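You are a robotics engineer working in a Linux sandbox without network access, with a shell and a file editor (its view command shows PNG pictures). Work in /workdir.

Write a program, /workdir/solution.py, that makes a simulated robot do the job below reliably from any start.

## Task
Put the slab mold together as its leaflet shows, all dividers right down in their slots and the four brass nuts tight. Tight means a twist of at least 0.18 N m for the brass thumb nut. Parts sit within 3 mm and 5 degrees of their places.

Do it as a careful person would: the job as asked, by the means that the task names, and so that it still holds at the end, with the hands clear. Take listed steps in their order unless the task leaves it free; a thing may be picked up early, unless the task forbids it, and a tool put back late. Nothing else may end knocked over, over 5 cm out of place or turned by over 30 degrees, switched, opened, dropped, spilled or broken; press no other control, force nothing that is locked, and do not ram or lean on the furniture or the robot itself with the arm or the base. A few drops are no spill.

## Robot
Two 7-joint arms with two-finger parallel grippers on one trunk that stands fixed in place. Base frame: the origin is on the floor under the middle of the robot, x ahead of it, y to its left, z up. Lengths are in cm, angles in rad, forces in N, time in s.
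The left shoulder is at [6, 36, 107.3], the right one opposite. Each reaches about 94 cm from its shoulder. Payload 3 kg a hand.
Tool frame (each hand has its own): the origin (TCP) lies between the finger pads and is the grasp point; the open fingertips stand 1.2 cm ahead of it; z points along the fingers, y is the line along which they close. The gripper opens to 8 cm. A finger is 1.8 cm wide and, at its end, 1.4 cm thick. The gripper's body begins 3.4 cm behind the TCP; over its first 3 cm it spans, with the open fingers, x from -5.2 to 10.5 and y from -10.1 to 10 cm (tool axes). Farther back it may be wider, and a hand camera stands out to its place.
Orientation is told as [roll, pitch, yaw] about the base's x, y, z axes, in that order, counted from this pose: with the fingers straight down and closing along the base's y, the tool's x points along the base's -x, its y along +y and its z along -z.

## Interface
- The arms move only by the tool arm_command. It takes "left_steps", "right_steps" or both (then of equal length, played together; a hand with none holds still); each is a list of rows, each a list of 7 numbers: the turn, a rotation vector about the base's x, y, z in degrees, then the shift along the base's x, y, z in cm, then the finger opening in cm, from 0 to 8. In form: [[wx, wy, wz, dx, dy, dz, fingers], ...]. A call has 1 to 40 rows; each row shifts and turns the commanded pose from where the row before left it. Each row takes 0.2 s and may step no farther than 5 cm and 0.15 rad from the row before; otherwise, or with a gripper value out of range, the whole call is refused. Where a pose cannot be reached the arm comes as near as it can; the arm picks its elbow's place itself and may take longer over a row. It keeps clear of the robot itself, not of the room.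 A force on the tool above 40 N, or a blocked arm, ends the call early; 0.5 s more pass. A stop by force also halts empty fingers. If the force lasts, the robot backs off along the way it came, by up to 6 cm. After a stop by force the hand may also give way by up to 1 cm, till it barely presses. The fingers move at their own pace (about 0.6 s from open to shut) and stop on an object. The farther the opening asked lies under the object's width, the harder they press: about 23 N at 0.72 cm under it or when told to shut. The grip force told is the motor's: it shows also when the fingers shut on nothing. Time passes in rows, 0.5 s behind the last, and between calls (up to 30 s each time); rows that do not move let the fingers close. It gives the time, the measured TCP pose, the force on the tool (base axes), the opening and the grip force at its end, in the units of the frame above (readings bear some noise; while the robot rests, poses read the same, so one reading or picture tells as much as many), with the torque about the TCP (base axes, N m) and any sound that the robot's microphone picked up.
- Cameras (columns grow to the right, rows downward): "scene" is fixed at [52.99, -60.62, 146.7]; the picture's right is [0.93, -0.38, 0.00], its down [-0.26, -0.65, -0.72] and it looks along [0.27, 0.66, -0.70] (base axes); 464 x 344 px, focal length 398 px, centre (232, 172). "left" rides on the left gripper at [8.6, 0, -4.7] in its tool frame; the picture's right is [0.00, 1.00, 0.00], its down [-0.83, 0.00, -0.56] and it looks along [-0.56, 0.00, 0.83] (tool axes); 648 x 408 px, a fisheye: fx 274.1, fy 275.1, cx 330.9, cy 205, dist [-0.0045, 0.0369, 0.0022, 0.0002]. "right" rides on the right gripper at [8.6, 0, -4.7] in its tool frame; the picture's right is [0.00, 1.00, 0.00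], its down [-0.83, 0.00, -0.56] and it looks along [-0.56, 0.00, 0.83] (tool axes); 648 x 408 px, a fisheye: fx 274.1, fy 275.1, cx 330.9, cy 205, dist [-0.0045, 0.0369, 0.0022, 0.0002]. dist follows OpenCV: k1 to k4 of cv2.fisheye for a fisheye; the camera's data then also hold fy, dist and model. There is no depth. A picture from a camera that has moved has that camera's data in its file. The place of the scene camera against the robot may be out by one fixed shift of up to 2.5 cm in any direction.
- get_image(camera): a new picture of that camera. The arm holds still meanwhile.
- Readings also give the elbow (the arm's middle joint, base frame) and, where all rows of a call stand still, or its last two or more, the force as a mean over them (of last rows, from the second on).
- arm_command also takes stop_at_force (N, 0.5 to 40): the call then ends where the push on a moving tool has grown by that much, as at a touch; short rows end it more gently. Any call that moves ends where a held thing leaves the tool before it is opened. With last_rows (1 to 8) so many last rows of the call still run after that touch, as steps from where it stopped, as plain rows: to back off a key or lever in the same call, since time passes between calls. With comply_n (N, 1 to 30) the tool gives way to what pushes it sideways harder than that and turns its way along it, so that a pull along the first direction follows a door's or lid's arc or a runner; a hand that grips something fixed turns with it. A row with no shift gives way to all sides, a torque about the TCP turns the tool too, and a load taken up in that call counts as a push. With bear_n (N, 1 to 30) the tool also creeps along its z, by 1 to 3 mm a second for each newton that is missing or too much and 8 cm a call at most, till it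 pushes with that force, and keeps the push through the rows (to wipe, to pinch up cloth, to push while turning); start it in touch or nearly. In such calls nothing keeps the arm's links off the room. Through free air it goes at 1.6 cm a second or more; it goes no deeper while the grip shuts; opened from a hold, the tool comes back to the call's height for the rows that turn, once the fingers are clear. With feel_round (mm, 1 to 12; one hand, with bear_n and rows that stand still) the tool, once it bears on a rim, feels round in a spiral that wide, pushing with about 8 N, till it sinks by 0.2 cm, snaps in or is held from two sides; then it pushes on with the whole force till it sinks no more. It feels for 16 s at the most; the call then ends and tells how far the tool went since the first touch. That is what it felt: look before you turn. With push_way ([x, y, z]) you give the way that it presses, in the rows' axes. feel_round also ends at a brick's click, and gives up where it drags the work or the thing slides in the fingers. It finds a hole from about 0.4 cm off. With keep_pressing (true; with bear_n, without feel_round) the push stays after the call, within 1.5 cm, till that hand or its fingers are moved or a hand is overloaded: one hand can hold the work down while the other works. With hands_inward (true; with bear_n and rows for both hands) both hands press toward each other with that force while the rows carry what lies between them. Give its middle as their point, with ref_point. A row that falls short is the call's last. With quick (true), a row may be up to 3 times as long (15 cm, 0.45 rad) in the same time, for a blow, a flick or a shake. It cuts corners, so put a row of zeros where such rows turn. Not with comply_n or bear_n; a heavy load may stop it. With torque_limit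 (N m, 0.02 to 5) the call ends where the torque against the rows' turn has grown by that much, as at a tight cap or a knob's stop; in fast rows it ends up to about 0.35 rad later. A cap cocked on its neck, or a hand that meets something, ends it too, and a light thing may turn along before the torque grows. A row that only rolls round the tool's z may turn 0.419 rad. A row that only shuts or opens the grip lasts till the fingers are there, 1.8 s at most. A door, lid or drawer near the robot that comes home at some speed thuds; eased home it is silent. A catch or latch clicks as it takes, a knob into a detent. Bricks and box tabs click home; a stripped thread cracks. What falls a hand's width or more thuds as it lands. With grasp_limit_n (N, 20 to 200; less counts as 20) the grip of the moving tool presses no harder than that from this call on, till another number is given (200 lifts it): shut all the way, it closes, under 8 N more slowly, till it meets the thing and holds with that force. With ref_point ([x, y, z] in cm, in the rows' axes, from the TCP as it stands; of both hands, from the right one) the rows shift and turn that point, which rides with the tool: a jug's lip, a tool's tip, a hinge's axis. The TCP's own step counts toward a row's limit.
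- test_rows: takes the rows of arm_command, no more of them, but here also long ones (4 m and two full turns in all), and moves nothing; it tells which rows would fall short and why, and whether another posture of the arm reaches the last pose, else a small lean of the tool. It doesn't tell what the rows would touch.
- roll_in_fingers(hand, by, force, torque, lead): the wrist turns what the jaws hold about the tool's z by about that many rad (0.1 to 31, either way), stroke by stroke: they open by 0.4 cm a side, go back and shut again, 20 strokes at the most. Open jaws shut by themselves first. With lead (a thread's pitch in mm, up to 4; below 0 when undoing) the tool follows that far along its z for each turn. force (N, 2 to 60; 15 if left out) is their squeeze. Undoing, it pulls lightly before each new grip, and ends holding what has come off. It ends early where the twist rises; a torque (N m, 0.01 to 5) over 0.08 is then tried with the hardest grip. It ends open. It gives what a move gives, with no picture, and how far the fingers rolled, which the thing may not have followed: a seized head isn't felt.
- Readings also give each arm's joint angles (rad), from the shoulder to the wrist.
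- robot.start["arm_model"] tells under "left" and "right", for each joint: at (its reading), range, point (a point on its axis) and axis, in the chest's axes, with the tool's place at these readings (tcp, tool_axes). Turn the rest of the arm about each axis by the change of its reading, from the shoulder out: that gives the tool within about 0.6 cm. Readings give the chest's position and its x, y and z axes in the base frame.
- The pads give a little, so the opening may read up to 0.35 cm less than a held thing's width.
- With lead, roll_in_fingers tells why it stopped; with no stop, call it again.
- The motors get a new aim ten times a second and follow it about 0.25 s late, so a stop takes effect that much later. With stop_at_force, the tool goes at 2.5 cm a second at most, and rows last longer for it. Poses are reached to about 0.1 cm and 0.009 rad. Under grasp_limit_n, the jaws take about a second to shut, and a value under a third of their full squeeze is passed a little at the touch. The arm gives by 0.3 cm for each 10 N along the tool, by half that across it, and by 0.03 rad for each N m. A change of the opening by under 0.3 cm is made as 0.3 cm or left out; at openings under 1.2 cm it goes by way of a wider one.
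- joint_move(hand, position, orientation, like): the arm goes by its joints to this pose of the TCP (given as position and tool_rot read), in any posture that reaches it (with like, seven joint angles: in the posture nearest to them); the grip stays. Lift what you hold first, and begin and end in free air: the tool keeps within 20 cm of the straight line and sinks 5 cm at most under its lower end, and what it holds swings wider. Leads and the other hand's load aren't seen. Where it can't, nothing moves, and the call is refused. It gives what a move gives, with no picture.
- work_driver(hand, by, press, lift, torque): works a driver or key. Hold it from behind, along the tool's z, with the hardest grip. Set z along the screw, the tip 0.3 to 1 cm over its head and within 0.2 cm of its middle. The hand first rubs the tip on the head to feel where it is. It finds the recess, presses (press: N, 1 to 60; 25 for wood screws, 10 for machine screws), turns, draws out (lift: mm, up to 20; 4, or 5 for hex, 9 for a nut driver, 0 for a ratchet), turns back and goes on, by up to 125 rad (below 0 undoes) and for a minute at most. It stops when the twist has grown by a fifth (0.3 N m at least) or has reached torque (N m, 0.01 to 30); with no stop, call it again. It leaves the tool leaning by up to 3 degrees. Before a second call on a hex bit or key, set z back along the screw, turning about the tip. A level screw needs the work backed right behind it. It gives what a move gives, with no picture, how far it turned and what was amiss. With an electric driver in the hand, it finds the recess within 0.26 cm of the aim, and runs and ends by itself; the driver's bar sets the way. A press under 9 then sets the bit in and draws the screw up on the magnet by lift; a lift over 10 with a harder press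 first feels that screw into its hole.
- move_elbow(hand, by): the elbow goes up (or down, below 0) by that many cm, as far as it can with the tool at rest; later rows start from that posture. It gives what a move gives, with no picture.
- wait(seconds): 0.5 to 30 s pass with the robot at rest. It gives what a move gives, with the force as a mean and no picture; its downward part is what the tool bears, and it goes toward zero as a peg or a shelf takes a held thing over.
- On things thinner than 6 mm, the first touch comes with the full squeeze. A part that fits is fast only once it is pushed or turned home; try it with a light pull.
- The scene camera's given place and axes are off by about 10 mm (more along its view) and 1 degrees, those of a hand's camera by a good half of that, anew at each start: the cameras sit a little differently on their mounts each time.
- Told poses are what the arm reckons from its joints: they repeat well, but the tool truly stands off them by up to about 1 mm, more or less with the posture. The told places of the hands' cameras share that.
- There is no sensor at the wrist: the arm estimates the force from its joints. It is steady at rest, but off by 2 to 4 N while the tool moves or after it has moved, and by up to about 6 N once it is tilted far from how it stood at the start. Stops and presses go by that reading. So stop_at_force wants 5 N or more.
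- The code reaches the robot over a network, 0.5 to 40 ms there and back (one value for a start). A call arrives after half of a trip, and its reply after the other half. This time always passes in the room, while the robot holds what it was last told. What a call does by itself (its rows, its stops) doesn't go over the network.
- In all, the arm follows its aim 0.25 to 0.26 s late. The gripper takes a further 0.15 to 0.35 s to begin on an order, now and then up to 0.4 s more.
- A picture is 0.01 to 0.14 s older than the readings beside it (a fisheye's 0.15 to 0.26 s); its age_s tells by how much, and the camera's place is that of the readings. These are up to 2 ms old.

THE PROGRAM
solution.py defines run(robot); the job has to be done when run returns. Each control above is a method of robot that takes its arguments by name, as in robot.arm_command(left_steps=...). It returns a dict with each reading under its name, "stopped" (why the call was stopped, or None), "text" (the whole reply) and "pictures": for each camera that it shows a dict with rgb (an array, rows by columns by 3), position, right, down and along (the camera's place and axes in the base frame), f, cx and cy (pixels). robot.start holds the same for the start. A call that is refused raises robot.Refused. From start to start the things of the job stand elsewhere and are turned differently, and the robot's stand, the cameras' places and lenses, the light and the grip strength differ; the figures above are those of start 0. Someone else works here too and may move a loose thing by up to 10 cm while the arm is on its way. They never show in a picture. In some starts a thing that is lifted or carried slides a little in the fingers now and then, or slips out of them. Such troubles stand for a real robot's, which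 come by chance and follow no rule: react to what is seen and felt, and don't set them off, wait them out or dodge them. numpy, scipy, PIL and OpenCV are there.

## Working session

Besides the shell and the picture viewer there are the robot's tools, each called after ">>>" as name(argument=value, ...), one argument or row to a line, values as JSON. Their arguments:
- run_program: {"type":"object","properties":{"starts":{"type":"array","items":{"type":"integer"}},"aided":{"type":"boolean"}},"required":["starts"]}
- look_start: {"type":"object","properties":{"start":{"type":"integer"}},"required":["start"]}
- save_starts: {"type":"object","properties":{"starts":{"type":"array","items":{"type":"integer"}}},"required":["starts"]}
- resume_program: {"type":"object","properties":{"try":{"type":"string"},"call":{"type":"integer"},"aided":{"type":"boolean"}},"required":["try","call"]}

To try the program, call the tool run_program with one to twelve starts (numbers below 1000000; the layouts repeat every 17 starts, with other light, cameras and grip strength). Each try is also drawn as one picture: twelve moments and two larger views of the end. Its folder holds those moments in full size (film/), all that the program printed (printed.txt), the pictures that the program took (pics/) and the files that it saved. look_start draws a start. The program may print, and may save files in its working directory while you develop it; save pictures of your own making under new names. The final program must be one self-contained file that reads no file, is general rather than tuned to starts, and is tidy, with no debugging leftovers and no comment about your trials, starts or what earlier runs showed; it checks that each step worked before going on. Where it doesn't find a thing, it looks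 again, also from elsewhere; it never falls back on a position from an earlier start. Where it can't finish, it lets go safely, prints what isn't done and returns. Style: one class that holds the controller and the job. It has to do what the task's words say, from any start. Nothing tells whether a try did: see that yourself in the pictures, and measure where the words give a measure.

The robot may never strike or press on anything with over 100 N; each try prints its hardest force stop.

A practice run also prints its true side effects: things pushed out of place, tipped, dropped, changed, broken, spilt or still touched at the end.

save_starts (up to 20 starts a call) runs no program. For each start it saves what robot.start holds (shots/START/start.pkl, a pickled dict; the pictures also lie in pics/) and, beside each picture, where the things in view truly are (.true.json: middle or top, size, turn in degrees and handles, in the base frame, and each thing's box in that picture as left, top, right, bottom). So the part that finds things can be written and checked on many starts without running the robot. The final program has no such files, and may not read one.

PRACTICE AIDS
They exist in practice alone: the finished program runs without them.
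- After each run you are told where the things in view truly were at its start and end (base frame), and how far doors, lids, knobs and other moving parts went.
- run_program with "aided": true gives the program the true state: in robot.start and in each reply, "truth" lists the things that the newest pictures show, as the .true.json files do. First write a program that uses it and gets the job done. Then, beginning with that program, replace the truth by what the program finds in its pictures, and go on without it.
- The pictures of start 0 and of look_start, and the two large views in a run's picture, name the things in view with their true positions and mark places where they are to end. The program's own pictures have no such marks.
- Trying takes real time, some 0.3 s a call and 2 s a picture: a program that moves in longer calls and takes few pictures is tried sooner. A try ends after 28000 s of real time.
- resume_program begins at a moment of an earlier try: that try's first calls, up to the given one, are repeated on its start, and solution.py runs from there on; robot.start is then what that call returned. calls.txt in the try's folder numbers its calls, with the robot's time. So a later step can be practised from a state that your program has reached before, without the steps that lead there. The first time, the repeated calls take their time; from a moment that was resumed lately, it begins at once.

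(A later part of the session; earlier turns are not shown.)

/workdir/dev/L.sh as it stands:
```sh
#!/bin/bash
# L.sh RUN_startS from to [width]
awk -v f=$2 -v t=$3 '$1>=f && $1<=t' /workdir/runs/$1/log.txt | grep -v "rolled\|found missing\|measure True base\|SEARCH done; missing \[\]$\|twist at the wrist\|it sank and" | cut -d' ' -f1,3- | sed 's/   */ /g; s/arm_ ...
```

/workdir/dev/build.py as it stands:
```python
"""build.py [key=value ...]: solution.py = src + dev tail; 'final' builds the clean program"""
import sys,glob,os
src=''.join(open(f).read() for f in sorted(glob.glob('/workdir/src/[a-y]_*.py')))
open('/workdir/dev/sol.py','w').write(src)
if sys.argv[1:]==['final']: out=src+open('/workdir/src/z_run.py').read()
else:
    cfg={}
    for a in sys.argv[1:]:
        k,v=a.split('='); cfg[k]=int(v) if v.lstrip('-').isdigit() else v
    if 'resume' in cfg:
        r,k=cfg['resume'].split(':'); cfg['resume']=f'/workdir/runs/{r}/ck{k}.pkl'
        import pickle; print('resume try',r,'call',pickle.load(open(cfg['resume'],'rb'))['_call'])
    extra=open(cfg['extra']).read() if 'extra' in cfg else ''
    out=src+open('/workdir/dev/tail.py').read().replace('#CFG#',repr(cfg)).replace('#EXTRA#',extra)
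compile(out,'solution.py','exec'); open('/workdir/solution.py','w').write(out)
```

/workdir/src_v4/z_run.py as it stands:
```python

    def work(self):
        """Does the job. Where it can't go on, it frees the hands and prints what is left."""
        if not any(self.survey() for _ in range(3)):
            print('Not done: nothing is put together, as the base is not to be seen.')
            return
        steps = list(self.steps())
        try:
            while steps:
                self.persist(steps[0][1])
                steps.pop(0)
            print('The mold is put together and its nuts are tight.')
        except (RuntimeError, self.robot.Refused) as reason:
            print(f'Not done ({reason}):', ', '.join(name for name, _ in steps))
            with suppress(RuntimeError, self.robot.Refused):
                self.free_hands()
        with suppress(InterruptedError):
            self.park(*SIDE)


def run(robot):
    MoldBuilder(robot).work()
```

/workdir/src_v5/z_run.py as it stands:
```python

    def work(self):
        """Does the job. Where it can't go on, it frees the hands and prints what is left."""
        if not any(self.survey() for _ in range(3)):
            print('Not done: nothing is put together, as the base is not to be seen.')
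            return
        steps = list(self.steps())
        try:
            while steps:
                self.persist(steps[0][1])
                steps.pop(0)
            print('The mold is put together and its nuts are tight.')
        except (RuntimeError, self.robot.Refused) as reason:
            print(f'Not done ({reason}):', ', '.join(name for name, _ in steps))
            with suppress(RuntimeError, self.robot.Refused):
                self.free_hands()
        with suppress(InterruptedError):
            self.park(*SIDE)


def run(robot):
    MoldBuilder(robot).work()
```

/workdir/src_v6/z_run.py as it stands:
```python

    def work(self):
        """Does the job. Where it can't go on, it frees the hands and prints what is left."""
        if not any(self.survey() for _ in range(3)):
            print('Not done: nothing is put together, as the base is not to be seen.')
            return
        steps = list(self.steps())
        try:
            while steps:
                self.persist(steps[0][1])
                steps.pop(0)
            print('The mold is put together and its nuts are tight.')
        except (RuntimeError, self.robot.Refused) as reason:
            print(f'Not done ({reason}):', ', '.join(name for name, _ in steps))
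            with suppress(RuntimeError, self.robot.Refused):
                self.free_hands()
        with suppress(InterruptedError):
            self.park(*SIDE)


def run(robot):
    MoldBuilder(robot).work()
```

```bash
cd /workdir && cat dev/tail.py
```

```text
# ---- development tail (never part of the final program)
import pickle, time, traceback, os
CFG = #CFG#
np.set_printoptions(precision=2, suppress=True, linewidth=200)
LOG = open('log.txt', 'w')
START = int(os.getcwd().split('start')[-1]) if 'start' in os.getcwd() else 0
RNG = np.random.default_rng(START + 1000 * CFG.get('seed', 0))
class Proxy:
    def __init__(s, r): s.r, s.start, s.n, s.t, s.pic = r, r.start, 0, 0, 0; s.Refused = r.Refused; s.truth = []; s.seen = []; s.drop = None
    def __getattr__(s, name):
        def call(**k):
            if name == 'arm_command' and s.drop and s.drop[0] + '_steps' in k and len(k) == 1 + ('stop_at_force' in k and k['stop_at_force'] == 20):
                hand, left, width = s.drop; rows = [list(r) for r in k[hand + '_steps']]
                if left >= len(rows) or not np.any(np.array(rows)[:, :6]): s.drop[1] = max(0, left - len(rows))
                else:
                    s.drop = None; rows = (rows + [[0] * 7] * 3)[:min(left + 3, 40)]
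                    for r in rows[left:]: r[6] = max(1.3, width + .8)
                    call(**{hand + '_steps': rows}); r = dict(call(**{hand + '_steps': [[0] * 7] * 6})); r['stopped'] = 'dev drop'
                    log('DEVDROP at', r[hand + '_position']); return r
            s.n += 1
            try: r = getattr(s.r, name)(**k)
            except s.Refused as e: log('REFUSED', name, e); raise
            s.t = r.get('time', s.t)
            if name == 'get_image':
                s.pic = s.n; t = r.get('truth') or []; s.truth = t if isinstance(t, list) else sum(t.values(), [])
                s.seen = [o for o in s.seen if not any(o['name'] == t['name'] and norm(np.subtract(o['centre'], t['centre'])) < .25 for t in s.truth)] + s.truth
            if name == 'roll_in_fingers': log('  rolled', r[k['hand'] + '_position'], r[k['hand'] + '_ft_force'], r['text'][r['text'].find('fingers rolled'):][16:40].replace('\n', ' '))
            if 'push_way' in k: log('  dragged to', [r[h + '_position'] for h in SIDE if h + '_steps' in k], [r[h + '_ft_force'] for h in SIDE if h + '_steps' in k])
            if r.get('stopped') and 'as much as was asked' not in r['stopped'] and "force's line" not in r['stopped'][:60]: log('STOP', name, r['stopped'][:170])
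            extra = [l for l in r.get('text', '').split('\n') if name != 'get_image' and l.strip() and not l.startswith(('left_', 'right_', 'chest', 'time:')) and 'joints allow' not in l and not l.startswith(('fingers rolled', 'strokes')) and 'stops so far' not in l and not l.startswith('truth') and not (r.get('stopped') and r['stopped'] in l)]
            if extra: log('TEXT', ' | '.join(extra)[:400])
            return r
        return call
PX = None
def log(*a):
    LOG.write('%d %.0fs %s\n' % (PX.n, PX.t, ' '.join(str(x) for x in a))); LOG.flush()
def print(*a): log('PRINT', *a)
def tw(T): return (twist(T) * [1, 1, 1, 57.3, 57.3, 57.3]).round(2)
def wrap(name, show=None, before=None):
    f = getattr(MoldBuilder, name)
    def g(self, *a, **k):
        if before: before(self, *a, **k)
        r = f(self, *a, **k)
        try: show and show(self, r, *a, **k)
        except Exception as e: log('logfail', name, repr(e))
        return r
    setattr(MoldBuilder, name, g)
def s_fit(m, ms, views, things, searches=None): m._ms = ms
def fm(a): return '[' + ' '.join('%.2f' % x for x in np.ravel(a)) + ']'
TN = {'long': 'long mold', 'short': 'short mold', 'blue': 'long div', 'yellow': 'cross div', 'nut': 'nut', 'base': 'mold base', 'holder': 'holder'}
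def tilt(m, p): return np.degrees(np.arccos(np.clip(m.where(p)[2, 2], -1, 1)))
def terr(m, p, truth=None):
    c = apply(m.where(p), p.shape.bounds.mean(0)); ts = [t for t in truth or PX.truth if TN[p.kind] in t['name']]
    if not ts: return ''
    t = min(ts, key=lambda t: norm(c - t['centre']))
    return ' E%s y%.1f t%s/%.0f' % (fm(c - t['centre']), t['yaw'] if p.kind == 'nut' else (np.degrees(heading(m.where(p))) - t['yaw'] + 90) % 180 - 90, t['tilt'], tilt(m, p))
def draw(m, views):
    if not CFG.get('draw', 1): return
    os.makedirs('fit', exist_ok=True)
    for v in views:
        im = cv2.resize(np.uint8((v.rgb * v.balance).clip(0, 255)), None, fx=2, fy=2, interpolation=cv2.INTER_CUBIC)
        for e in m._ms:
            if e.view is v:
                for u, x, w in zip(e.found - e.across * e.miss[:, None], e.miss, e.weight):
                    cv2.circle(im, tuple(int(c) for c in (u + .5) * 2), 1, (0, 0, 255) if w < .2 else (0, 255, 0) if abs(x) < 1 else (255, 0, 0), -1)
        cv2.imwrite('fit/%d_%s.jpg' % (v._n, v.hand), im[:, :, ::-1])
def s_measure(m, r, views, parts, *a, **k):
    p = parts[0]
    rel = tw(p.link.frame if not isinstance(p.carrier, str) else inv(p.link.belief) @ p.link.frame)
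    out = '%s[%s] m%.2f n%d %s' % (p.kind, p.carrier if isinstance(p.carrier, str) else 'T' if p.carrier is None else 'B', p.match, p.shown, fm(rel))
    log('  measure', r, out + terr(m, p), *['%s%.0f/%d!' % (t.kind[0], 100 * t.match, t.shown) for t in parts[1:] if not t.matches and t.shown > 15])
    draw(m, views)
def desc(p):
    g = p.grasp
    return '%s %s cost %.1f open %.1f' % (p.part.kind, p.hand, p.cost, p.opening) + ''.join(' %s%.0f' % (n, v) for n, v in (('off', g.pose[0, 3]), ('lean', g.lean * 57.3), ('skew', g.turn[2] * 57.3), ('slant', g.turn[0] * 57.3), ('roll', p.frame[2, 1] * 57.3), ('q', g.quarter)) if abs(v) > .6) + ' HANDOVER' * (p.handover is not None) + ' at ' + fm(p.frame[:3, 3])
def dump_views(m, views, rest, name):
    os.makedirs('dump', exist_ok=True)
    d = {k: v for k, v in m.__dict__.items() if k not in ('robot', '_ms', 'reading', 'shapes')}
    d['reading'] = {k: v for k, v in m.reading.items() if k != 'pictures'}; d['_truth'] = PX.truth; d['_seen'] = PX.seen
    vs = [Record(**{**v.__dict__, 'rgb': cv2.imencode('.png', v.rgb)[1], 'classes': None, 'known': None, 'depth': None}) for v in views]
    class Pk(pickle.Pickler):
        def persistent_id(s, o): return next((k for k, sh in m.shapes.items() if o is sh), None)
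    with open('dump/%04d%s.pkl' % (PX.n, name), 'wb') as fh: Pk(fh).dump((d, vs, *rest))
def s_search(m, r):
    out = []
    for kind in TN:
        ts = [t for t in PX.seen if TN[kind] in t['name']]; ps = [p for p in m.things if p.kind == kind]
        cs = [apply(m.where(p), p.shape.bounds.mean(0)) for p in ps]
        out += ['UNSEEN %s %s t%s' % (kind, fm(t['centre']), t['tilt']) for t in ts if not any(norm(c - t['centre']) < .5 for c in cs)]
        out += ['GHOST %s %s' % (kind, fm(c)) for c in cs if ts and not any(norm(c - t['centre']) < .5 for t in ts)]
    log('SEARCH done; missing', m.missing(), *out); m._call = PX.n; dump(m, 'cks%d.pkl' % PX.n)
def s_stray(m, r, views, kind, place):
    p = m.things[-1]
    log('STRAY', r, kind, fm(place[:2]), *(['m%.2f c%.2f' % (p.match, p.colour), 'B' if p.carrier else 'T', fm(apply(m.where(p), p.shape.bounds.mean(0))), terr(m, p, PX.seen)] if r else []))
    if r: draw(m, views[-5:])
def s_shut(m, r, part, hand, grasp):
    if r and CFG.get('drops') and PX.drops < CFG.get('maxdrops', 5) and abs(grasp[2, 1]) < .5 and part.kind in CFG.get('kinds', 'long,short,blue,yellow,nut').split('/')[START % len(CFG.get('kinds', '').split('/'))] and RNG.random() < CFG['drops'] / 100:
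        PX.drop = [hand, int(RNG.choice([RNG.integers(4, 12), RNG.integers(12, 16), RNG.integers(16, 22)], p=[.3, .45, .25])), part.width]; PX.drops += 1
def b_search(m): PX.seen = []; PX.drop = None
wrap('fit', s_fit); wrap('measure', s_measure, lambda m, views, things, *a, **k: CFG.get('dump') and dump_views(m, views, (things, (a, k)), ''))
wrap('approach', lambda m, r, plan: r or (log('REPLAN'), dump(m, 'cks%d.pkl' % PX.n)), lambda m, plan: log('approach', desc(plan)))
wrap('look', lambda m, r, *a: r.__dict__.update(_n=PX.pic, _bal=m.balance[r.hand]))
wrap('line_up', lambda m, r, part, frame: log('  lined up', r, fm(m.miss(part, frame))))
wrap('lower', lambda m, r, part, frame: log('  lowered', r, fm(m.miss(part, frame)), 'h %.2f' % (frame[2, 3] - m.table - PLATE), 'F', m.reading[part.carrier + '_ft_force']))
wrap('grip', lambda m, r, hand, opening: log('grip', hand, '%.1f' % opening, r, m.reading[hand + '_gripper_force'], 'z %.2f' % (m.reading[hand + '_position'][2] - m.table)))
wrap('follow', lambda m, r, hand, poses, *a, **k: r or (k.get('stop_at_force', 20) != 20 and m.reading['stopped']) or log('NOT ARRIVED', hand, fm(poses[-1][:3, 3]), fm(tw(inv(poses[-1]) @ m.tool_pose(hand))), m.reading[hand + '_joint angles'], m.reading[hand + '_ft_force']))
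wrap('take_stock', lambda m, r, v: log('found', 'missing', m.missing(), 'table %.2f' % m.table, ' '.join('%s(%.0f,%.0f)%.0f' % (t.kind[0], *m.where(t)[:2, 3], 100 * t.match) for t in m.things if t.slot is None)))
wrap('wiggle', lambda m, r, part, seat, size: log('  wiggled', size, fm(m.miss(part, seat)), 'F', m.reading[part.carrier + '_ft_force']))
wrap('insert', lambda m, r, part, seat: log('INSERT', part.kind, r, 0, fm(m.miss(part, seat))))
wrap('start_nut', lambda m, r, part, seat: log('INSERT', part.kind, r, 0, fm(m.miss(part, seat).mean(0))))
wrap('press_home', lambda m, r, hand, part, seat: log('PRESS', part.kind, r, '%.2f' % (lowest(m.tool_pose(hand), gripper_boxes(m.opening[hand])).min() - seat[2, 3] - part.shape.bounds[1, 2]), 'F', m.reading[hand + '_ft_force']))
wrap('steady', lambda m, r, part, view: r or log('UNSTEADY', part.kind, m.reading[part.carrier + '_grip_width']))
wrap('regrip', None, lambda m, part: log('REGRIP')); wrap('hand_over', lambda m, r, plan: log('HANDED OVER'), lambda m, plan: log('HANDOVER'))
wrap('set_down', None, lambda m, part, frame: log('set down', part.kind, fm(frame[:3, 3])))
wrap('shut_on', s_shut); wrap('put_in', lambda m, r, *a: setattr(PX, 'drop', None)); wrap('let_go', lambda m, r, *a: setattr(PX, 'drop', None))
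wrap('line_up', None, lambda m, *a: setattr(PX, 'drop', None))
wrap('search', s_search, b_search)
wrap('drag', None, lambda m, p: log('DRAG', p.part.kind, p.hand, 'cost %.1f' % p.cost, 'at', fm(p.frame[:3, 3]), 'lean %.0f' % (57.3 * p.frame[2, 0]), 'way', fm(p.way)))
wrap('turned_round', lambda m, r, part, view: r and log('TURNED ROUND', part.kind, part.support))
wrap('tighten', lambda m, r, hand, slot: log('TIGHT', r))
wrap('find_stray', s_stray, lambda m, views, kind, place: dump_views(m, views, (kind, place), 's'))
wrap('find_mold', None, lambda m, views: dump_views(m, views, (None, None), 'a'))
def b_dip(m, part): PX.dip = [m.where(part), m.aim[part.carrier], []]
def s_dipmove(m, r, hand, goal, *a, **k):
    if getattr(PX, '__dict__', {}).get('dip'):
        start, top, out = PX.dip; t = twist(inv(raised(start, (goal - top)[2, 3])) @ m.where(m.load(hand))); out.append('%d/%d' % (round(100 * t[2]), round(1000 * t[4])))
def s_dip(m, r, part): log('  DIP', r, *PX.dip[2]); PX.dip = None
wrap('dip', s_dip, b_dip); wrap('move', s_dipmove); wrap('shift', None, lambda m, *a: (setattr(m, '_call', PX.n), dump(m, 'cks%d.pkl' % PX.n)))
#EXTRA#
def dump(m, name):
    d = {k: v for k, v in m.__dict__.items() if k not in ('robot', 'reading', 'view', '_ms')}
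    pickle.dump(d, open(name, 'wb'))
def run(robot):
    import builtins
    global PX
    PX = Proxy(robot); PX.drops = 0; t0 = time.time(); first = 0; name = 'survey'
    try:
        if CFG.get('resume'):
            m = MoldBuilder.__new__(MoldBuilder); m.__dict__.update(pickle.load(open(CFG['resume'], 'rb')))
            m.robot, m.reading, first, PX.n = PX, robot.start, m._step, m._call
            m.shapes = mold_shapes(); m.__dict__.setdefault('tried_places', [])
            for t in m.things: t.shape = m.shapes[t.kind]
        else:
            m = MoldBuilder(PX); assert any(m.survey() for _ in range(3))
        for k, (name, step) in enumerate(m.steps()):
            if k < first: continue
            m._step, m._call = k, PX.n; dump(m, 'ck%d.pkl' % k); log('=== STEP', k, name)
            if k == CFG.get('stop') or time.time() - t0 > CFG.get('real', 1e9): break
            m.persist(step)
        else: name = 'ALL DONE'; m.park(*SIDE)
        if CFG.get('then'): globals()[CFG['then']](m)
    except Exception as e:
        log('FAILED', traceback.format_exc()[-700:]); name += ' ' + repr(e)
    import resource; log('end', name, 'MB', resource.getrusage(0).ru_maxrss // 1000); builtins.print(name, 'real %.0f' % (time.time() - t0))
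```

```bash
cd /workdir && export OMP_NUM_THREADS=1 && cp -r src src_v7 && python dev/build.py stop=3
```

```text
(no output)
```

>>> run_program(
  starts=[84,75,76,78,79,81],
)

```text
start 84: the program ran to its end; ended at 443 s after 302 calls; force stops 0; side effects: none; picture: runs/027_start84/film.png
truly, at the start (base frame, cm): long mold wall middle [80.8, 24.6, 76.0], turned 10.0 degrees; short mold wall middle [65.4, -12.4, 76.0], turned 102.0 degrees; long divider middle [79.7, -11.8, 77.5], turned 4.0 degrees; long mold wall middle [81.0, 30.3, 76.0], turned 0.0 degrees; short mold wall middle [62.6, 4.6, 76.0], turned 97.0 degrees; long divider middle [79.9, -15.1, 77.5], turned 4.0 degrees; cross divider middle [80.2, -18.4, 77.5], turned 4.0 degrees; cross divider middle [80.4, -21.7, 77.5], turned 4.0 degrees; cross divider middle [80.7, -25.0, 77.5], turned 4.0 degrees; cross divider middle [80.9, -28.3, 77.5], turned 4.0 degrees; brass thumb nut middle [62.1, 24.0, 74.7], turned -145.0 degrees; brass thumb nut middle [73.8, 38.2, 74.7], turned -82.0 degrees; brass thumb nut middle [83.8, 41.1, 74.7], turned 67.0 degrees; brass thumb nut middle [78.8, 35.2, 74.7], turned -12.0 degrees; purple soap wedge middle [65.1, 45.8, 76.2], turned -179.0 degrees; divider holder middle [80.3, -20.1, 74.9], turned -86.0 degrees
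truly, at the end (base frame, cm): long mold wall middle [59.6, 6.9, 78.2], turned 90.0 degrees; short mold wall middle [63.8, -14.2, 76.0], turned 90.0 degrees; long divider middle [79.7, -11.8, 77.5], turned 4.0 degrees; long mold wall middle [73.5, 6.8, 78.2], turned -90.0 degrees; short mold wall middle [64.5, 6.9, 78.2], turned 89.0 degrees; long divider middle [79.9, -15.1, 77.5], turned 4.0 degrees; cross divider middle [80.2, -18.4, 77.5], turned 4.0 degrees; cross divider middle [80.4, -21.7, 77.5], turned 4.0 degrees; cross divider middle [80.7, -25.0, 77.5], turned 4.0 degrees; cross divider middle [80.9, -28.3, 77.5], turned 4.0 degrees; brass thumb nut middle [62.1, 24.0, 74.7], turned -145.0 degrees; brass thumb nut middle [83.8, 41.1, 74.7], turned 67.0 degrees; brass thumb nut middle [78.8, 35.2, 74.7], turned -12.0 degrees; slab mold base middle [66.5, 6.9, 77.7], turned -90.0 degrees; divider holder middle [80.3, -20.1, 74.9], turned -86.0 degrees; slab mold leaflet middle [106.8, -6.6, 87.3], turned -75.0 degrees
short wall 1 real 520

start 75: the program ran to its end; ended at 430 s after 304 calls; force stops 0; side effects: none; picture: runs/027_start75/film.png
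truly, at the start (base frame, cm): long mold wall middle [81.9, 22.9, 76.0], turned 1.0 degrees; short mold wall middle [63.0, -10.8, 76.0], turned -106.0 degrees; long divider middle [83.3, -10.8, 77.5], turned 0.0 degrees; long mold wall middle [79.3, 27.0, 76.0], turned -1.0 degrees; short mold wall middle [64.6, 12.4, 76.0], turned -62.0 degrees; long divider middle [83.3, -14.1, 77.5], turned 0.0 degrees; cross divider middle [83.3, -17.4, 77.5], turned 0.0 degrees; cross divider middle [83.3, -20.7, 77.5], turned 0.0 degrees; cross divider middle [83.3, -24.0, 77.5], turned 0.0 degrees; cross divider middle [83.3, -27.3, 77.5], turned 0.0 degrees; brass thumb nut middle [62.2, 35.4, 74.7], turned -113.0 degrees; brass thumb nut middle [76.1, 38.3, 74.7], turned 97.0 degrees; brass thumb nut middle [86.2, 32.7, 74.7], turned -50.0 degrees; brass thumb nut middle [86.3, 39.7, 74.7], turned -177.0 degrees; purple soap wedge middle [65.1, 45.8, 76.2], turned -179.0 degrees; purple soap wedge middle [64.7, 53.3, 76.2], turned 3.0 degrees
truly, at the end (base frame, cm): long mold wall middle [73.4, 6.9, 78.2], turned -90.0 degrees; short mold wall middle [64.5, 6.9, 78.2], turned -90.0 degrees; long divider middle [83.3, -10.8, 77.5], turned 0.0 degrees; long mold wall middle [59.5, 6.8, 78.2], turned 90.0 degrees; short mold wall middle [68.5, 6.9, 78.2], turned -90.0 degrees; long divider middle [83.3, -14.1, 77.5], turned 0.0 degrees; cross divider middle [83.3, -17.4, 77.5], turned 0.0 degrees; cross divider middle [83.3, -20.7, 77.5], turned 0.0 degrees; cross divider middle [83.3, -24.0, 77.5], turned 0.0 degrees; cross divider middle [83.3, -27.3, 77.5], turned 0.0 degrees; brass thumb nut middle [62.2, 35.4, 74.7], turned -113.0 degrees; brass thumb nut middle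 [86.2, 32.7, 74.7], turned -50.0 degrees; brass thumb nut middle [86.3, 39.7, 74.7], turned -177.0 degrees; slab mold base middle [66.5, 6.9, 77.7], turned -90.0 degrees; divider holder middle [83.3, -19.0, 74.9], turned -90.0 degrees; slab mold leaflet middle [108.0, 8.4, 87.3], turned -87.0 degrees
short wall 1 real 495

start 76: the program ran to its end; ended at 469 s after 341 calls; force stops 0; side effects: none; picture: runs/027_start76/film.png
truly, at the start (base frame, cm): long mold wall middle [87.5, 25.7, 76.0], turned 1.0 degrees; short mold wall middle [67.3, -6.0, 76.0], turned 103.0 degrees; long divider middle [82.3, -9.3, 77.5], turned -1.0 degrees; long mold wall middle [81.0, 30.8, 76.0], turned 2.0 degrees; short mold wall middle [64.5, 14.4, 76.0], turned -135.0 degrees; long divider middle [82.3, -12.6, 77.5], turned -1.0 degrees; cross divider middle [82.2, -15.9, 77.5], turned -1.0 degrees; cross divider middle [82.2, -19.2, 77.5], turned -1.0 degrees; cross divider middle [82.1, -22.5, 77.5], turned -1.0 degrees; cross divider middle [82.1, -25.8, 77.5], turned -1.0 degrees; brass thumb nut middle [66.5, 39.1, 74.7], turned -163.0 degrees; brass thumb nut middle [63.0, 23.2, 74.7], turned 125.0 degrees; brass thumb nut middle [76.7, 39.5, 74.7], turned -11.0 degrees; brass thumb nut middle [90.9, 42.9, 74.7], turned -115.0 degrees; purple soap wedge middle [65.1, 45.8, 76.2], turned -179.0 degrees; red soap peony middle [73.9, 47.9, 76.1], turned 50.0 degrees
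truly, at the end (base frame, cm): long mold wall middle [73.4, 6.8, 78.2], turned -90.0 degrees; short mold wall middle [66.1, -14.1, 76.0], turned 90.0 degrees; long divider middle [82.3, -9.3, 77.5], turned -1.0 degrees; long mold wall middle [59.4, 6.7, 78.2], turned 90.0 degrees; short mold wall middle [66.8, 6.8, 76.8], turned -89.0 degrees; long divider middle [82.3, -12.6, 77.5], turned -1.0 degrees; cross divider middle [82.2, -15.9, 77.5], turned -1.0 degrees; cross divider middle [82.2, -19.2, 77.5], turned -1.0 degrees; cross divider middle [82.1, -22.5, 77.5], turned -1.0 degrees; cross divider middle [82.1, -25.8, 77.5], turned -1.0 degrees; brass thumb nut middle [63.0, 23.2, 74.7], turned 125.0 degrees; brass thumb nut middle [90.9, 42.9, 74.7], turned -115.0 degrees; slab mold base middle [66.4, 6.8, 77.7], turned -90.0 degrees; divider holder middle [82.2, -17.5, 74.9], turned -91.0 degrees; slab mold leaflet middle [112.1, -3.0, 87.3], turned -89.0 degrees
short wall 1 real 530

start 78: the program ran to its end; ended at 510 s after 362 calls; force stops 0; side effects: none; picture: runs/027_start78/film.png
truly, at the start (base frame, cm): long mold wall middle [84.0, 23.7, 76.0], turned -3.0 degrees; short mold wall middle [64.2, -5.2, 76.0], turned 34.0 degrees; long divider middle [74.6, -12.6, 77.5], turned 2.0 degrees; long mold wall middle [93.1, 38.8, 76.0], turned 63.0 degrees; short mold wall middle [63.7, 12.7, 76.0], turned -56.0 degrees; long divider middle [74.7, -15.9, 77.5], turned 2.0 degrees; cross divider middle [74.9, -19.2, 77.5], turned 2.0 degrees; cross divider middle [75.0, -22.5, 77.5], turned 2.0 degrees; cross divider middle [75.1, -25.8, 77.5], turned 2.0 degrees; cross divider middle [75.3, -29.1, 77.5], turned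 2.0 degrees; brass thumb nut middle [62.9, 25.9, 74.7], turned 163.0 degrees; brass thumb nut middle [72.2, 35.8, 74.7], turned 37.0 degrees; brass thumb nut middle [76.4, 28.5, 74.7], turned -159.0 degrees; brass thumb nut middle [78.7, 34.4, 74.7], turned 9.0 degrees; purple soap wedge middle [65.1, 45.8, 76.2], turned -179.0 degrees; divider holder middle [74.9, -20.9, 74.9], turned -88.0 degrees
truly, at the end (base frame, cm): long mold wall middle [59.3, 6.8, 78.2], turned 90.0 degrees; short mold wall middle [64.3, 6.9, 78.2], turned 91.0 degrees; long divider middle [74.6, -12.6, 77.5], turned 2.0 degrees; long mold wall middle [73.2, 6.8, 78.2], turned -90.0 degrees; short mold wall middle [68.3, 6.9, 78.2], turned -89.0 degrees; long divider middle [74.7, -15.9, 77.5], turned 2.0 degrees; cross divider middle [74.9, -19.2, 77.5], turned 2.0 degrees; cross divider middle [75.0, -22.5, 77.5], turned 2.0 degrees; cross divider middle [75.1, -25.8, 77.5], turned 2.0 degrees; cross divider middle [75.3, -29.1, 77.5], turned 2.0 degrees; brass thumb nut middle [62.9, 25.9, 74.7], turned 163.0 degrees; brass thumb nut middle [76.4, 28.5, 74.7], turned -159.0 degrees; brass thumb nut middle [78.7, 34.4, 74.7], turned 9.0 degrees; slab mold base middle [66.3, 6.8, 77.7], turned -90.0 degrees; divider holder middle [74.9, -20.9, 74.9], turned -88.0 degrees; slab mold leaflet middle [111.4, 16.4, 87.3], turned -88.0 degrees
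short wall 1 real 557

start 79: the program ran to its end; ended at 378 s after 277 calls; force stops 0; side effects: none; picture: runs/027_start79/film.png
truly, at the start (base frame, cm): long mold wall middle [80.6, 25.0, 76.0], turned -9.0 degrees; short mold wall middle [66.3, -14.2, 76.0], turned 77.0 degrees; long divider middle [82.2, -11.9, 77.5], turned 13.0 degrees; long mold wall middle [79.2, 30.9, 76.0], turned -2.0 degrees; short mold wall middle [63.9, 18.8, 76.0], turned -84.0 degrees; long divider middle [83.0, -15.1, 77.5], turned 13.0 degrees; cross divider middle [83.7, -18.4, 77.5], turned 13.0 degrees; cross divider middle [84.4, -21.6, 77.5], turned 13.0 degrees; cross divider middle [85.2, -24.8, 77.5], turned 13.0 degrees; cross divider middle [85.9, -28.0, 77.5], turned 13.0 degrees; brass thumb nut middle [70.6, 36.3, 74.7], turned -2.0 degrees; brass thumb nut middle [75.3, 36.3, 74.7], turned -164.0 degrees; brass thumb nut middle [80.5, 36.8, 74.7], turned 86.0 degrees; brass thumb nut middle [92.3, 38.4, 74.7], turned 110.0 degrees; purple soap wedge middle [64.7, 68.3, 76.2], turned -2.0 degrees; purple soap wedge middle [65.1, 60.8, 76.2], turned 178.0 degrees
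truly, at the end (base frame, cm): long mold wall middle [73.0, 6.8, 78.2], turned -90.0 degrees; short mold wall middle [66.3, -14.2, 76.0], turned 77.0 degrees; long divider middle [82.2, -11.9, 77.5], turned 13.0 degrees; long mold wall middle [59.2, 6.8, 78.2], turned 90.0 degrees; short mold wall middle [64.2, 6.8, 78.2], turned -89.0 degrees; long divider middle [83.0, -15.1, 77.5], turned 13.0 degrees; cross divider middle [83.7, -18.4, 77.5], turned 13.0 degrees; cross divider middle [84.4, -21.6, 77.5], turned 13.0 degrees; cross divider middle [85.2, -24.8, 77.5], turned 13.0 degrees; cross divider middle [85.9, -28.0, 77.5], turned 13.0 degrees; brass thumb nut middle [70.6, 36.3, 74.7], turned -2.0 degrees; brass thumb nut middle [75.3, 36.3, 74.7], turned -164.0 degrees; brass thumb nut middle [80.5, 36.8, 74.7], turned 86.0 degrees; brass thumb nut middle [92.3, 38.4, 74.7], turned 110.0 degrees; slab mold base middle [66.1, 6.8, 77.7], turned -90.0 degrees; divider holder middle [84.1, -20.0, 74.9], turned -77.0 degrees
short wall 1 real 446

start 81: the program ran to its end; ended at 452 s after 348 calls; force stops 0; side effects: none; picture: runs/027_start81/film.png
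truly, at the start (base frame, cm): long mold wall middle [72.6, 25.5, 76.0], turned -173.0 degrees; short mold wall middle [63.6, -15.9, 76.0], turned -73.0 degrees; long divider middle [81.3, -11.8, 77.5], turned 12.0 degrees; long mold wall middle [85.6, 31.7, 76.0], turned 3.0 degrees; short mold wall middle [63.5, 17.1, 76.0], turned 149.0 degrees; long divider middle [82.0, -15.0, 77.5], turned 12.0 degrees; cross divider middle [82.7, -18.3, 77.5], turned 12.0 degrees; cross divider middle [83.4, -21.5, 77.5], turned 12.0 degrees; cross divider middle [84.2, -24.7, 77.5], turned 12.0 degrees; cross divider middle [84.9, -27.9, 77.5], turned 12.0 degrees; brass thumb nut middle [64.7, 32.3, 74.7], turned 127.0 degrees; brass thumb nut middle [64.5, 38.9, 74.7], turned -25.0 degrees; brass thumb nut middle [81.8, 38.1, 74.7], turned -93.0 degrees; brass thumb nut middle [91.8, 38.1, 74.7], turned -27.0 degrees; purple soap wedge middle [65.1, 45.8, 76.2], turned -179.0 degrees; divider holder middle [83.1, -19.9, 74.9], turned -78.0 degrees
truly, at the end (base frame, cm): long mold wall middle [73.3, 6.8, 78.2], turned -90.0 degrees; short mold wall middle [63.6, -15.9, 76.0], turned -73.0 degrees; long divider middle [81.3, -11.8, 77.5], turned 12.0 degrees; long mold wall middle [59.5, 6.8, 78.2], turned 90.0 degrees; short mold wall middle [64.4, 6.7, 78.2], turned 90.0 degrees; long divider middle [82.0, -15.0, 77.5], turned 12.0 degrees; cross divider middle [82.7, -18.3, 77.5], turned 12.0 degrees; cross divider middle [83.4, -21.5, 77.5], turned 12.0 degrees; cross divider middle [84.2, -24.7, 77.5], turned 12.0 degrees; cross divider middle [84.9, -27.9, 77.5], turned 12.0 degrees; brass thumb nut middle [64.7, 32.3, 74.7], turned 127.0 degrees; brass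 thumb nut middle [64.5, 38.9, 74.7], turned -25.0 degrees; brass thumb nut middle [81.8, 38.1, 74.7], turned -93.0 degrees; brass thumb nut middle [91.8, 38.1, 74.7], turned -27.0 degrees; slab mold base middle [66.4, 6.8, 77.7], turned -90.0 degrees; divider holder middle [83.1, -19.9, 74.9], turned -78.0 degrees
short wall 1 real 527
```

```bash
cd /workdir && for s in 84 75 76 78 79 81; do echo "== $s"; grep -E "DIP|INSERT|PRESS|wiggled|PRINT|REGRIP|lowered|STOP" runs/027_start$s/log.txt | cut -c1-170; done
```

```text
== 84
132 195s REGRIP
171 242s   DIP None 2/0 1/0 8/0 3/0 -1/0 6/0 3/0 -3/0 4/0
172 248s   lowered False [-0.06 -0.06 0.33 -0.06 -0.03 0.26] h -0.16 F [0.4, 0.1, 2.1]
172 248s INSERT long True 0 [-0.06 -0.06 0.13 -0.06 -0.03 0.06]
177 258s PRESS long True 0.13 F [0.4, 0.0, 2.7]
292 423s   DIP None -1/0 1/0 -3/0 4/0 0/0 -7/0 1/0 -3/0 5/0
293 429s   lowered False [-0.01 0.09 0.39 -0.01 0.08 0.41] h -0.20 F [-0.6, 0.7, 6.5]
293 429s INSERT long True 0 [-0.01 0.09 0.19 -0.01 0.08 0.21]
298 439s PRESS long True 0.16 F [0.1, 1.2, 0.8]
== 75
163 220s   DIP None -1/0 1/0 -4/0 2/0 -2/0 6/0 -2/0 3/0 -4/0
164 225s   lowered False [-0.06 0.01 0.28 -0.06 -0.07 0.30] h -0.14 F [0.1, 0.6, 2.6]
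164 225s INSERT long True 0 [-0.06 0.01 0.08 -0.06 -0.07 0.10]
169 236s PRESS long True 0.04 F [-0.3, 2.4, 1.0]
294 409s   DIP None -1/0 2/0 -1/0 7/1 1/0 1/1 -6/0 1/1 -2/0
295 415s   lowered False [0.05 0.09 0.32 0.05 0.07 0.36] h -0.20 F [-0.8, 1.7, 1.9]
295 415s INSERT long True 0 [0.05 0.09 0.12 0.05 0.07 0.16]
300 426s PRESS long True 0.09 F [0.1, 1.6, 0.0]
== 76
154 209s   DIP -1.0 1/0 4/0 9/5 2/1
175 227s   DIP -1.0 -1/0 1/2 10/4 20/4 -7/0
192 240s   DIP None 2/0 2/0 -4/0 0/0 -3/0 5/0 -4/0 4/0 -3/0
193 246s   lowered True [0.10 -0.05 0.34 0.09 -0.12 0.26] h -0.19 F [-2.9, 2.2, 7.0]
193 246s INSERT long True 0 [0.09 -0.05 0.14 0.09 -0.12 0.06]
198 256s PRESS long True 0.10 F [-1.0, -0.6, 0.5]
331 449s   DIP None -2/0 0/0 -5/0 2/0 -3/0 5/0 -1/0 6/0 -2/0
332 455s   lowered True [0.06 0.03 0.24 0.06 -0.01 0.37] h -0.24 F [-0.6, 0.6, 4.0]
332 455s INSERT long True 0 [0.06 0.03 0.04 0.06 -0.01 0.17]
337 465s PRESS long True 0.16 F [-0.1, -0.2, -0.2]
== 78
170 229s   DIP None 1/0 4/0 3/0 -4/0 3/0 -3/0 4/0 -2/0 5/0
171 235s   lowered True [-0.03 0.01 0.35 -0.03 -0.10 0.32] h -0.18 F [1.1, -1.5, 5.9]
171 235s INSERT long True 0 [-0.03 0.01 0.15 -0.03 -0.10 0.12]
176 245s PRESS long True 0.05 F [-0.2, 0.2, 0.7]
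312 457s   DIP -1.0 -1/0 4/0 3/2 5/5 5/0
335 476s   DIP 1.0 0/0 6/-2 15/-4 25/-4 -2/0
352 490s   DIP None 4/0 4/0 1/0 7/3 -3/2 5/2 -1/2 7/2 0/2
353 496s   lowered True [0.16 0.05 0.27 0.16 0.03 0.37] h -0.22 F [-0.8, -0.3, 6.5]
353 496s INSERT long True 0 [0.16 0.05 0.07 0.16 0.03 0.17]
358 506s PRESS long True 0.09 F [-1.4, -0.8, 0.1]
== 79
167 224s   DIP None 0/0 3/0 8/0 0/0 7/0 5/0 -2/0 7/0 1/0
168 230s   lowered False [-0.05 0.02 0.32 -0.05 -0.07 0.33] h -0.19 F [1.4, 1.7, 0.3]
168 230s INSERT long True 0 [-0.05 0.02 0.12 -0.05 -0.07 0.13]
173 240s PRESS long True 0.04 F [0.9, 0.2, 0.1]
267 358s   DIP None 0/0 1/0 3/0 -6/0 1/0 -4/0 4/0 -5/0 2/0
268 364s   lowered False [0.00 0.03 0.43 0.00 0.01 0.41] h -0.24 F [0.8, 0.6, -0.7]
268 364s INSERT long True 0 [0.00 0.03 0.23 0.00 0.01 0.21]
273 374s PRESS long True 0.10 F [0.8, 1.1, -0.7]
== 81
161 224s   DIP None 3/0 1/0 9/0 4/0 -2/0 6/0 4/0 -1/0 7/0
162 230s   lowered False [-0.00 -0.10 0.27 -0.00 -0.10 0.23] h -0.14 F [0.8, -0.7, -0.5]
162 230s INSERT long True 0 [-0.00 -0.10 0.07 -0.00 -0.10 0.03]
167 241s PRESS long True 0.04 F [0.4, 0.0, 0.0]
273 377s   DIP -1.0 -2/0 1/0 -3/0 5/0 7/2 10/7 3/-5
293 394s   DIP -1.0 -8/0 -4/0 -2/-3 7/-3 10/5 -13/4
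311 409s   DIP -1.0 -1/0 -1/0 7/0 6/2 10/7 -3/0
338 432s   DIP None 0/0 1/0 -4/0 -7/0 2/0 -3/0 4/0 -3/0 5/0
339 438s   lowered True [0.03 0.17 0.24 0.03 0.15 0.23] h -0.10 F [2.4, 0.4, 4.7]
339 438s INSERT long True 0 [0.03 0.17 0.04 0.03 0.15 0.03]
344 448s PRESS long True 0.01 F [0.6, -0.8, 1.9]
```

```bash
cd /workdir && dev/L.sh 027_start76 195 345 170 | head -70
```

```text
198 PRESS long True 0.10 F [-1.0, -0.6, 0.5]
202 measure True long[B] m0.86 n235 [0.00 6.84 2.28 0.26 0.00 0.06]
202 === STEP 1 drawing the base near
202 approach short left cost -1.1 open 2.1 slant-1 at [64.39 14.40 77.46]
208 measure True short[T] m0.84 n265 [64.36 14.35 74.00 0.12 -0.11 -135.23]
213 measure True short[T] m0.68 n277 [64.37 14.34 74.02 -0.26 -0.04 -135.34]
215 grip left 0.0 1.14 24.7 z 3.59
219 measure True short[left] m0.77 n195 [0.12 -0.05 0.01 -0.09 0.00 0.02]
219 set down short [77.90 6.75 76.12]
225 grip left 2.2 2.24 0.1 z 5.79
225 approach short right cost 3.6 open 2.1 off-1 lean-10 at [67.57 -7.39 77.49]
234 measure True short[T] m0.93 n269 [67.29 -5.98 73.97 -0.43 -0.40 103.35]
239 measure True short[T] m0.77 n228 [67.30 -5.95 74.06 0.11 -0.18 103.41]
241 grip right 0.0 1.16 25.2 z 3.62
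245 measure True short[right] m0.90 n163 [-0.17 -0.01 -0.02 0.11 -0.24 0.13]
245 set down short [66.00 -14.00 73.91]
249 grip right 2.1 2.16 0.1 z 3.59
249 approach long left cost 1.4 open 2.7 at [73.08 6.76 79.70]
262 grip left 0.0 1.77 24.6 z 5.87
268 grip left 2.7 2.77 0.0 z 5.92
272 === STEP 2 long wall 2
278 approach long left cost 3.2 open 2.7 off-2 lean-10 at [85.54 25.61 77.49]
284 measure True long[T] m0.87 n421 [87.47 25.59 73.92 -0.03 -0.14 0.52]
289 measure True long[T] m0.46 n300 [87.49 25.61 73.99 0.05 -0.26 0.43]
291 grip left 0.0 1.78 25.2 z 3.65
295 measure True long[left] m0.39 n219 [-0.07 -0.05 0.07 0.05 -0.04 0.03]
300 measure True long[left] m0.33 n219 [-0.08 -0.05 0.10 -0.02 -0.29 -0.08]
322 lined up True [-0.01 0.03 -0.03 -0.01 -0.01 -0.01]
331 DIP None -2/0 0/0 -5/0 2/0 -3/0 5/0 -1/0 6/0 -2/0
332 lowered True [0.06 0.03 0.24 0.06 -0.01 0.37] h -0.24 F [-0.6, 0.6, 4.0]
332 INSERT long True 0 [0.06 0.03 0.04 0.06 -0.01 0.17]
333 grip left 2.8 2.78 0.1 z 5.71
337 PRESS long True 0.16 F [-0.1, -0.2, -0.2]
341 measure True long[B] m0.90 n219 [0.01 -6.91 2.25 0.00 -0.21 179.98]
341 === STEP 3 short wall 1
341 end short wall 1 MB 276
```

View /workdir/runs/027_start76/film.png

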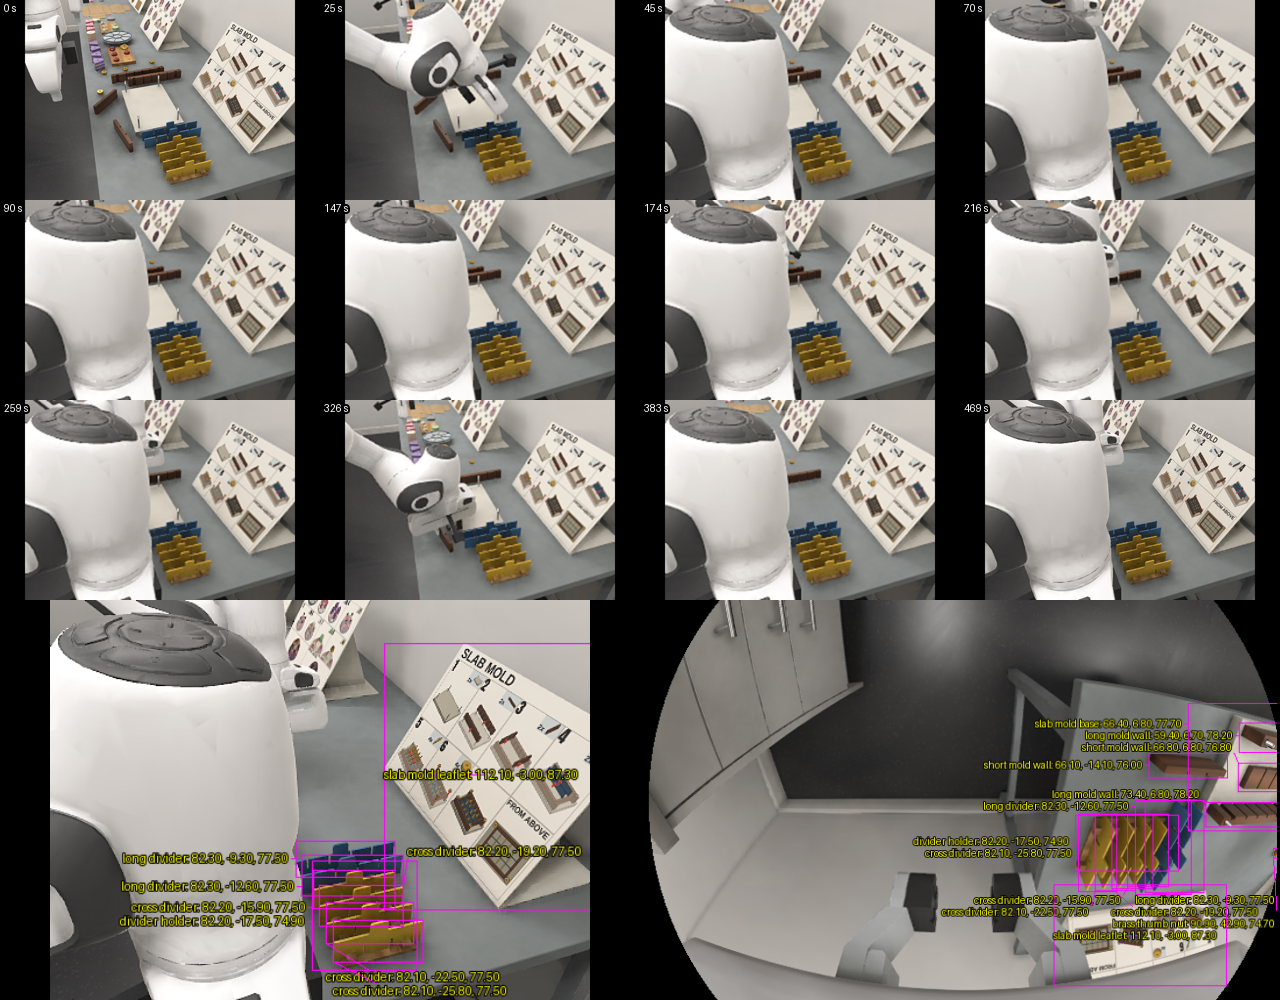

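```bash
cd /workdir && ls runs/027_start76/fit | tr '\n' ' '; ls runs/027_start76/pics | grep png | tr '\n' ' ' | tail -c 700; sed -n 215,275p runs/027_start76/calls.txt | cut -c1-150
```

```text
107_left.jpg 110_left.jpg 116_left.jpg 121_left.jpg 127_left.jpg 132_left.jpg 202_left.jpg 208_left.jpg 213_left.jpg 219_left.jpg 234_right.jpg 239_right.jpg 245_right.jpg 258_left.jpg 272_left.jpg 275_left.jpg 278_left.jpg 284_left.jpg 289_left.jpg 295_left.jpg 300_left.jpg 341_left.jpg 000_left.png 000_right.png 000_scene.png 007_right.png 010_right.png 014_right.png 017_right.png 021_right.png 024_right.png 028_right.png 031_right.png 039_left.png 042_left.png 046_left.png 049_left.png 053_left.png 056_left.png 060_left.png 063_left.png 066_left.png 070_left.png 076_left.png 082_left.png 088_left.png 093_left.png 101_right.png 107_right.png 113_right.png 118_right.png 126_left.png 129_left.png 136_left.png 142_left.png 148_left.png 154_left.png 230_left.png 236_left.png 242_left.png 248_left.png 265_right.png 271_right.png 277_right.png 292_left.png 307_left.png 310_left.png 313_left.png 319_left.png 325_left.png 331_left.png 336_left.png 379_left.png 215 280.1 s arm_command
216 281.4 s arm_command
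217 283.3 s arm_command
218 284.4 s wait
219 284.4 s get_image
220 285.4 s arm_command
221 287.1 s arm_command
222 288.2 s arm_command
223 289.2 s arm_command
224 294.1 s arm_command
225 296.6 s arm_command
226 308.5 s arm_command
227 310.2 s arm_command
228 313.4 s joint_move
229 315.1 s arm_command
230 318.7 s arm_command
231 320.6 s arm_command
232 321.5 s arm_command
233 322.6 s wait
234 322.6 s get_image
235 323.5 s arm_command
236 326.2 s arm_command
237 327.9 s arm_command
238 329.0 s wait
239 329.0 s get_image
240 329.8 s arm_command
241 332.1 s arm_command
242 333.4 s arm_command
243 335.4 s arm_command
244 336.5 s wait
245 336.5 s get_image
246 337.8 s arm_command
247 338.9 s arm_command
248 343.8 s arm_command
249 346.5 s arm_command
250 348.4 s arm_command
251 350.5 s arm_command
252 352.8 s joint_move
253 355.2 s arm_command
254 358.1 s arm_command
255 360.8 s arm_command
256 362.5 s arm_command
257 363.6 s wait
258 363.6 s get_image
259 364.5 s arm_command
260 366.4 s arm_command
261 368.1 s arm_command
262 370.5 s arm_command
263 375.6 s arm_command
264 376.3 s arm_command
265 377.0 s arm_command
266 377.9 s arm_command
267 378.6 s arm_command
268 381.4 s arm_command
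269 382.7 s arm_command
270 384.4 s arm_command
271 385.5 s wait
272 385.5 s get_image
273 387.4 s arm_command
274 388.5 s wait
275 388.5 s get_image
```

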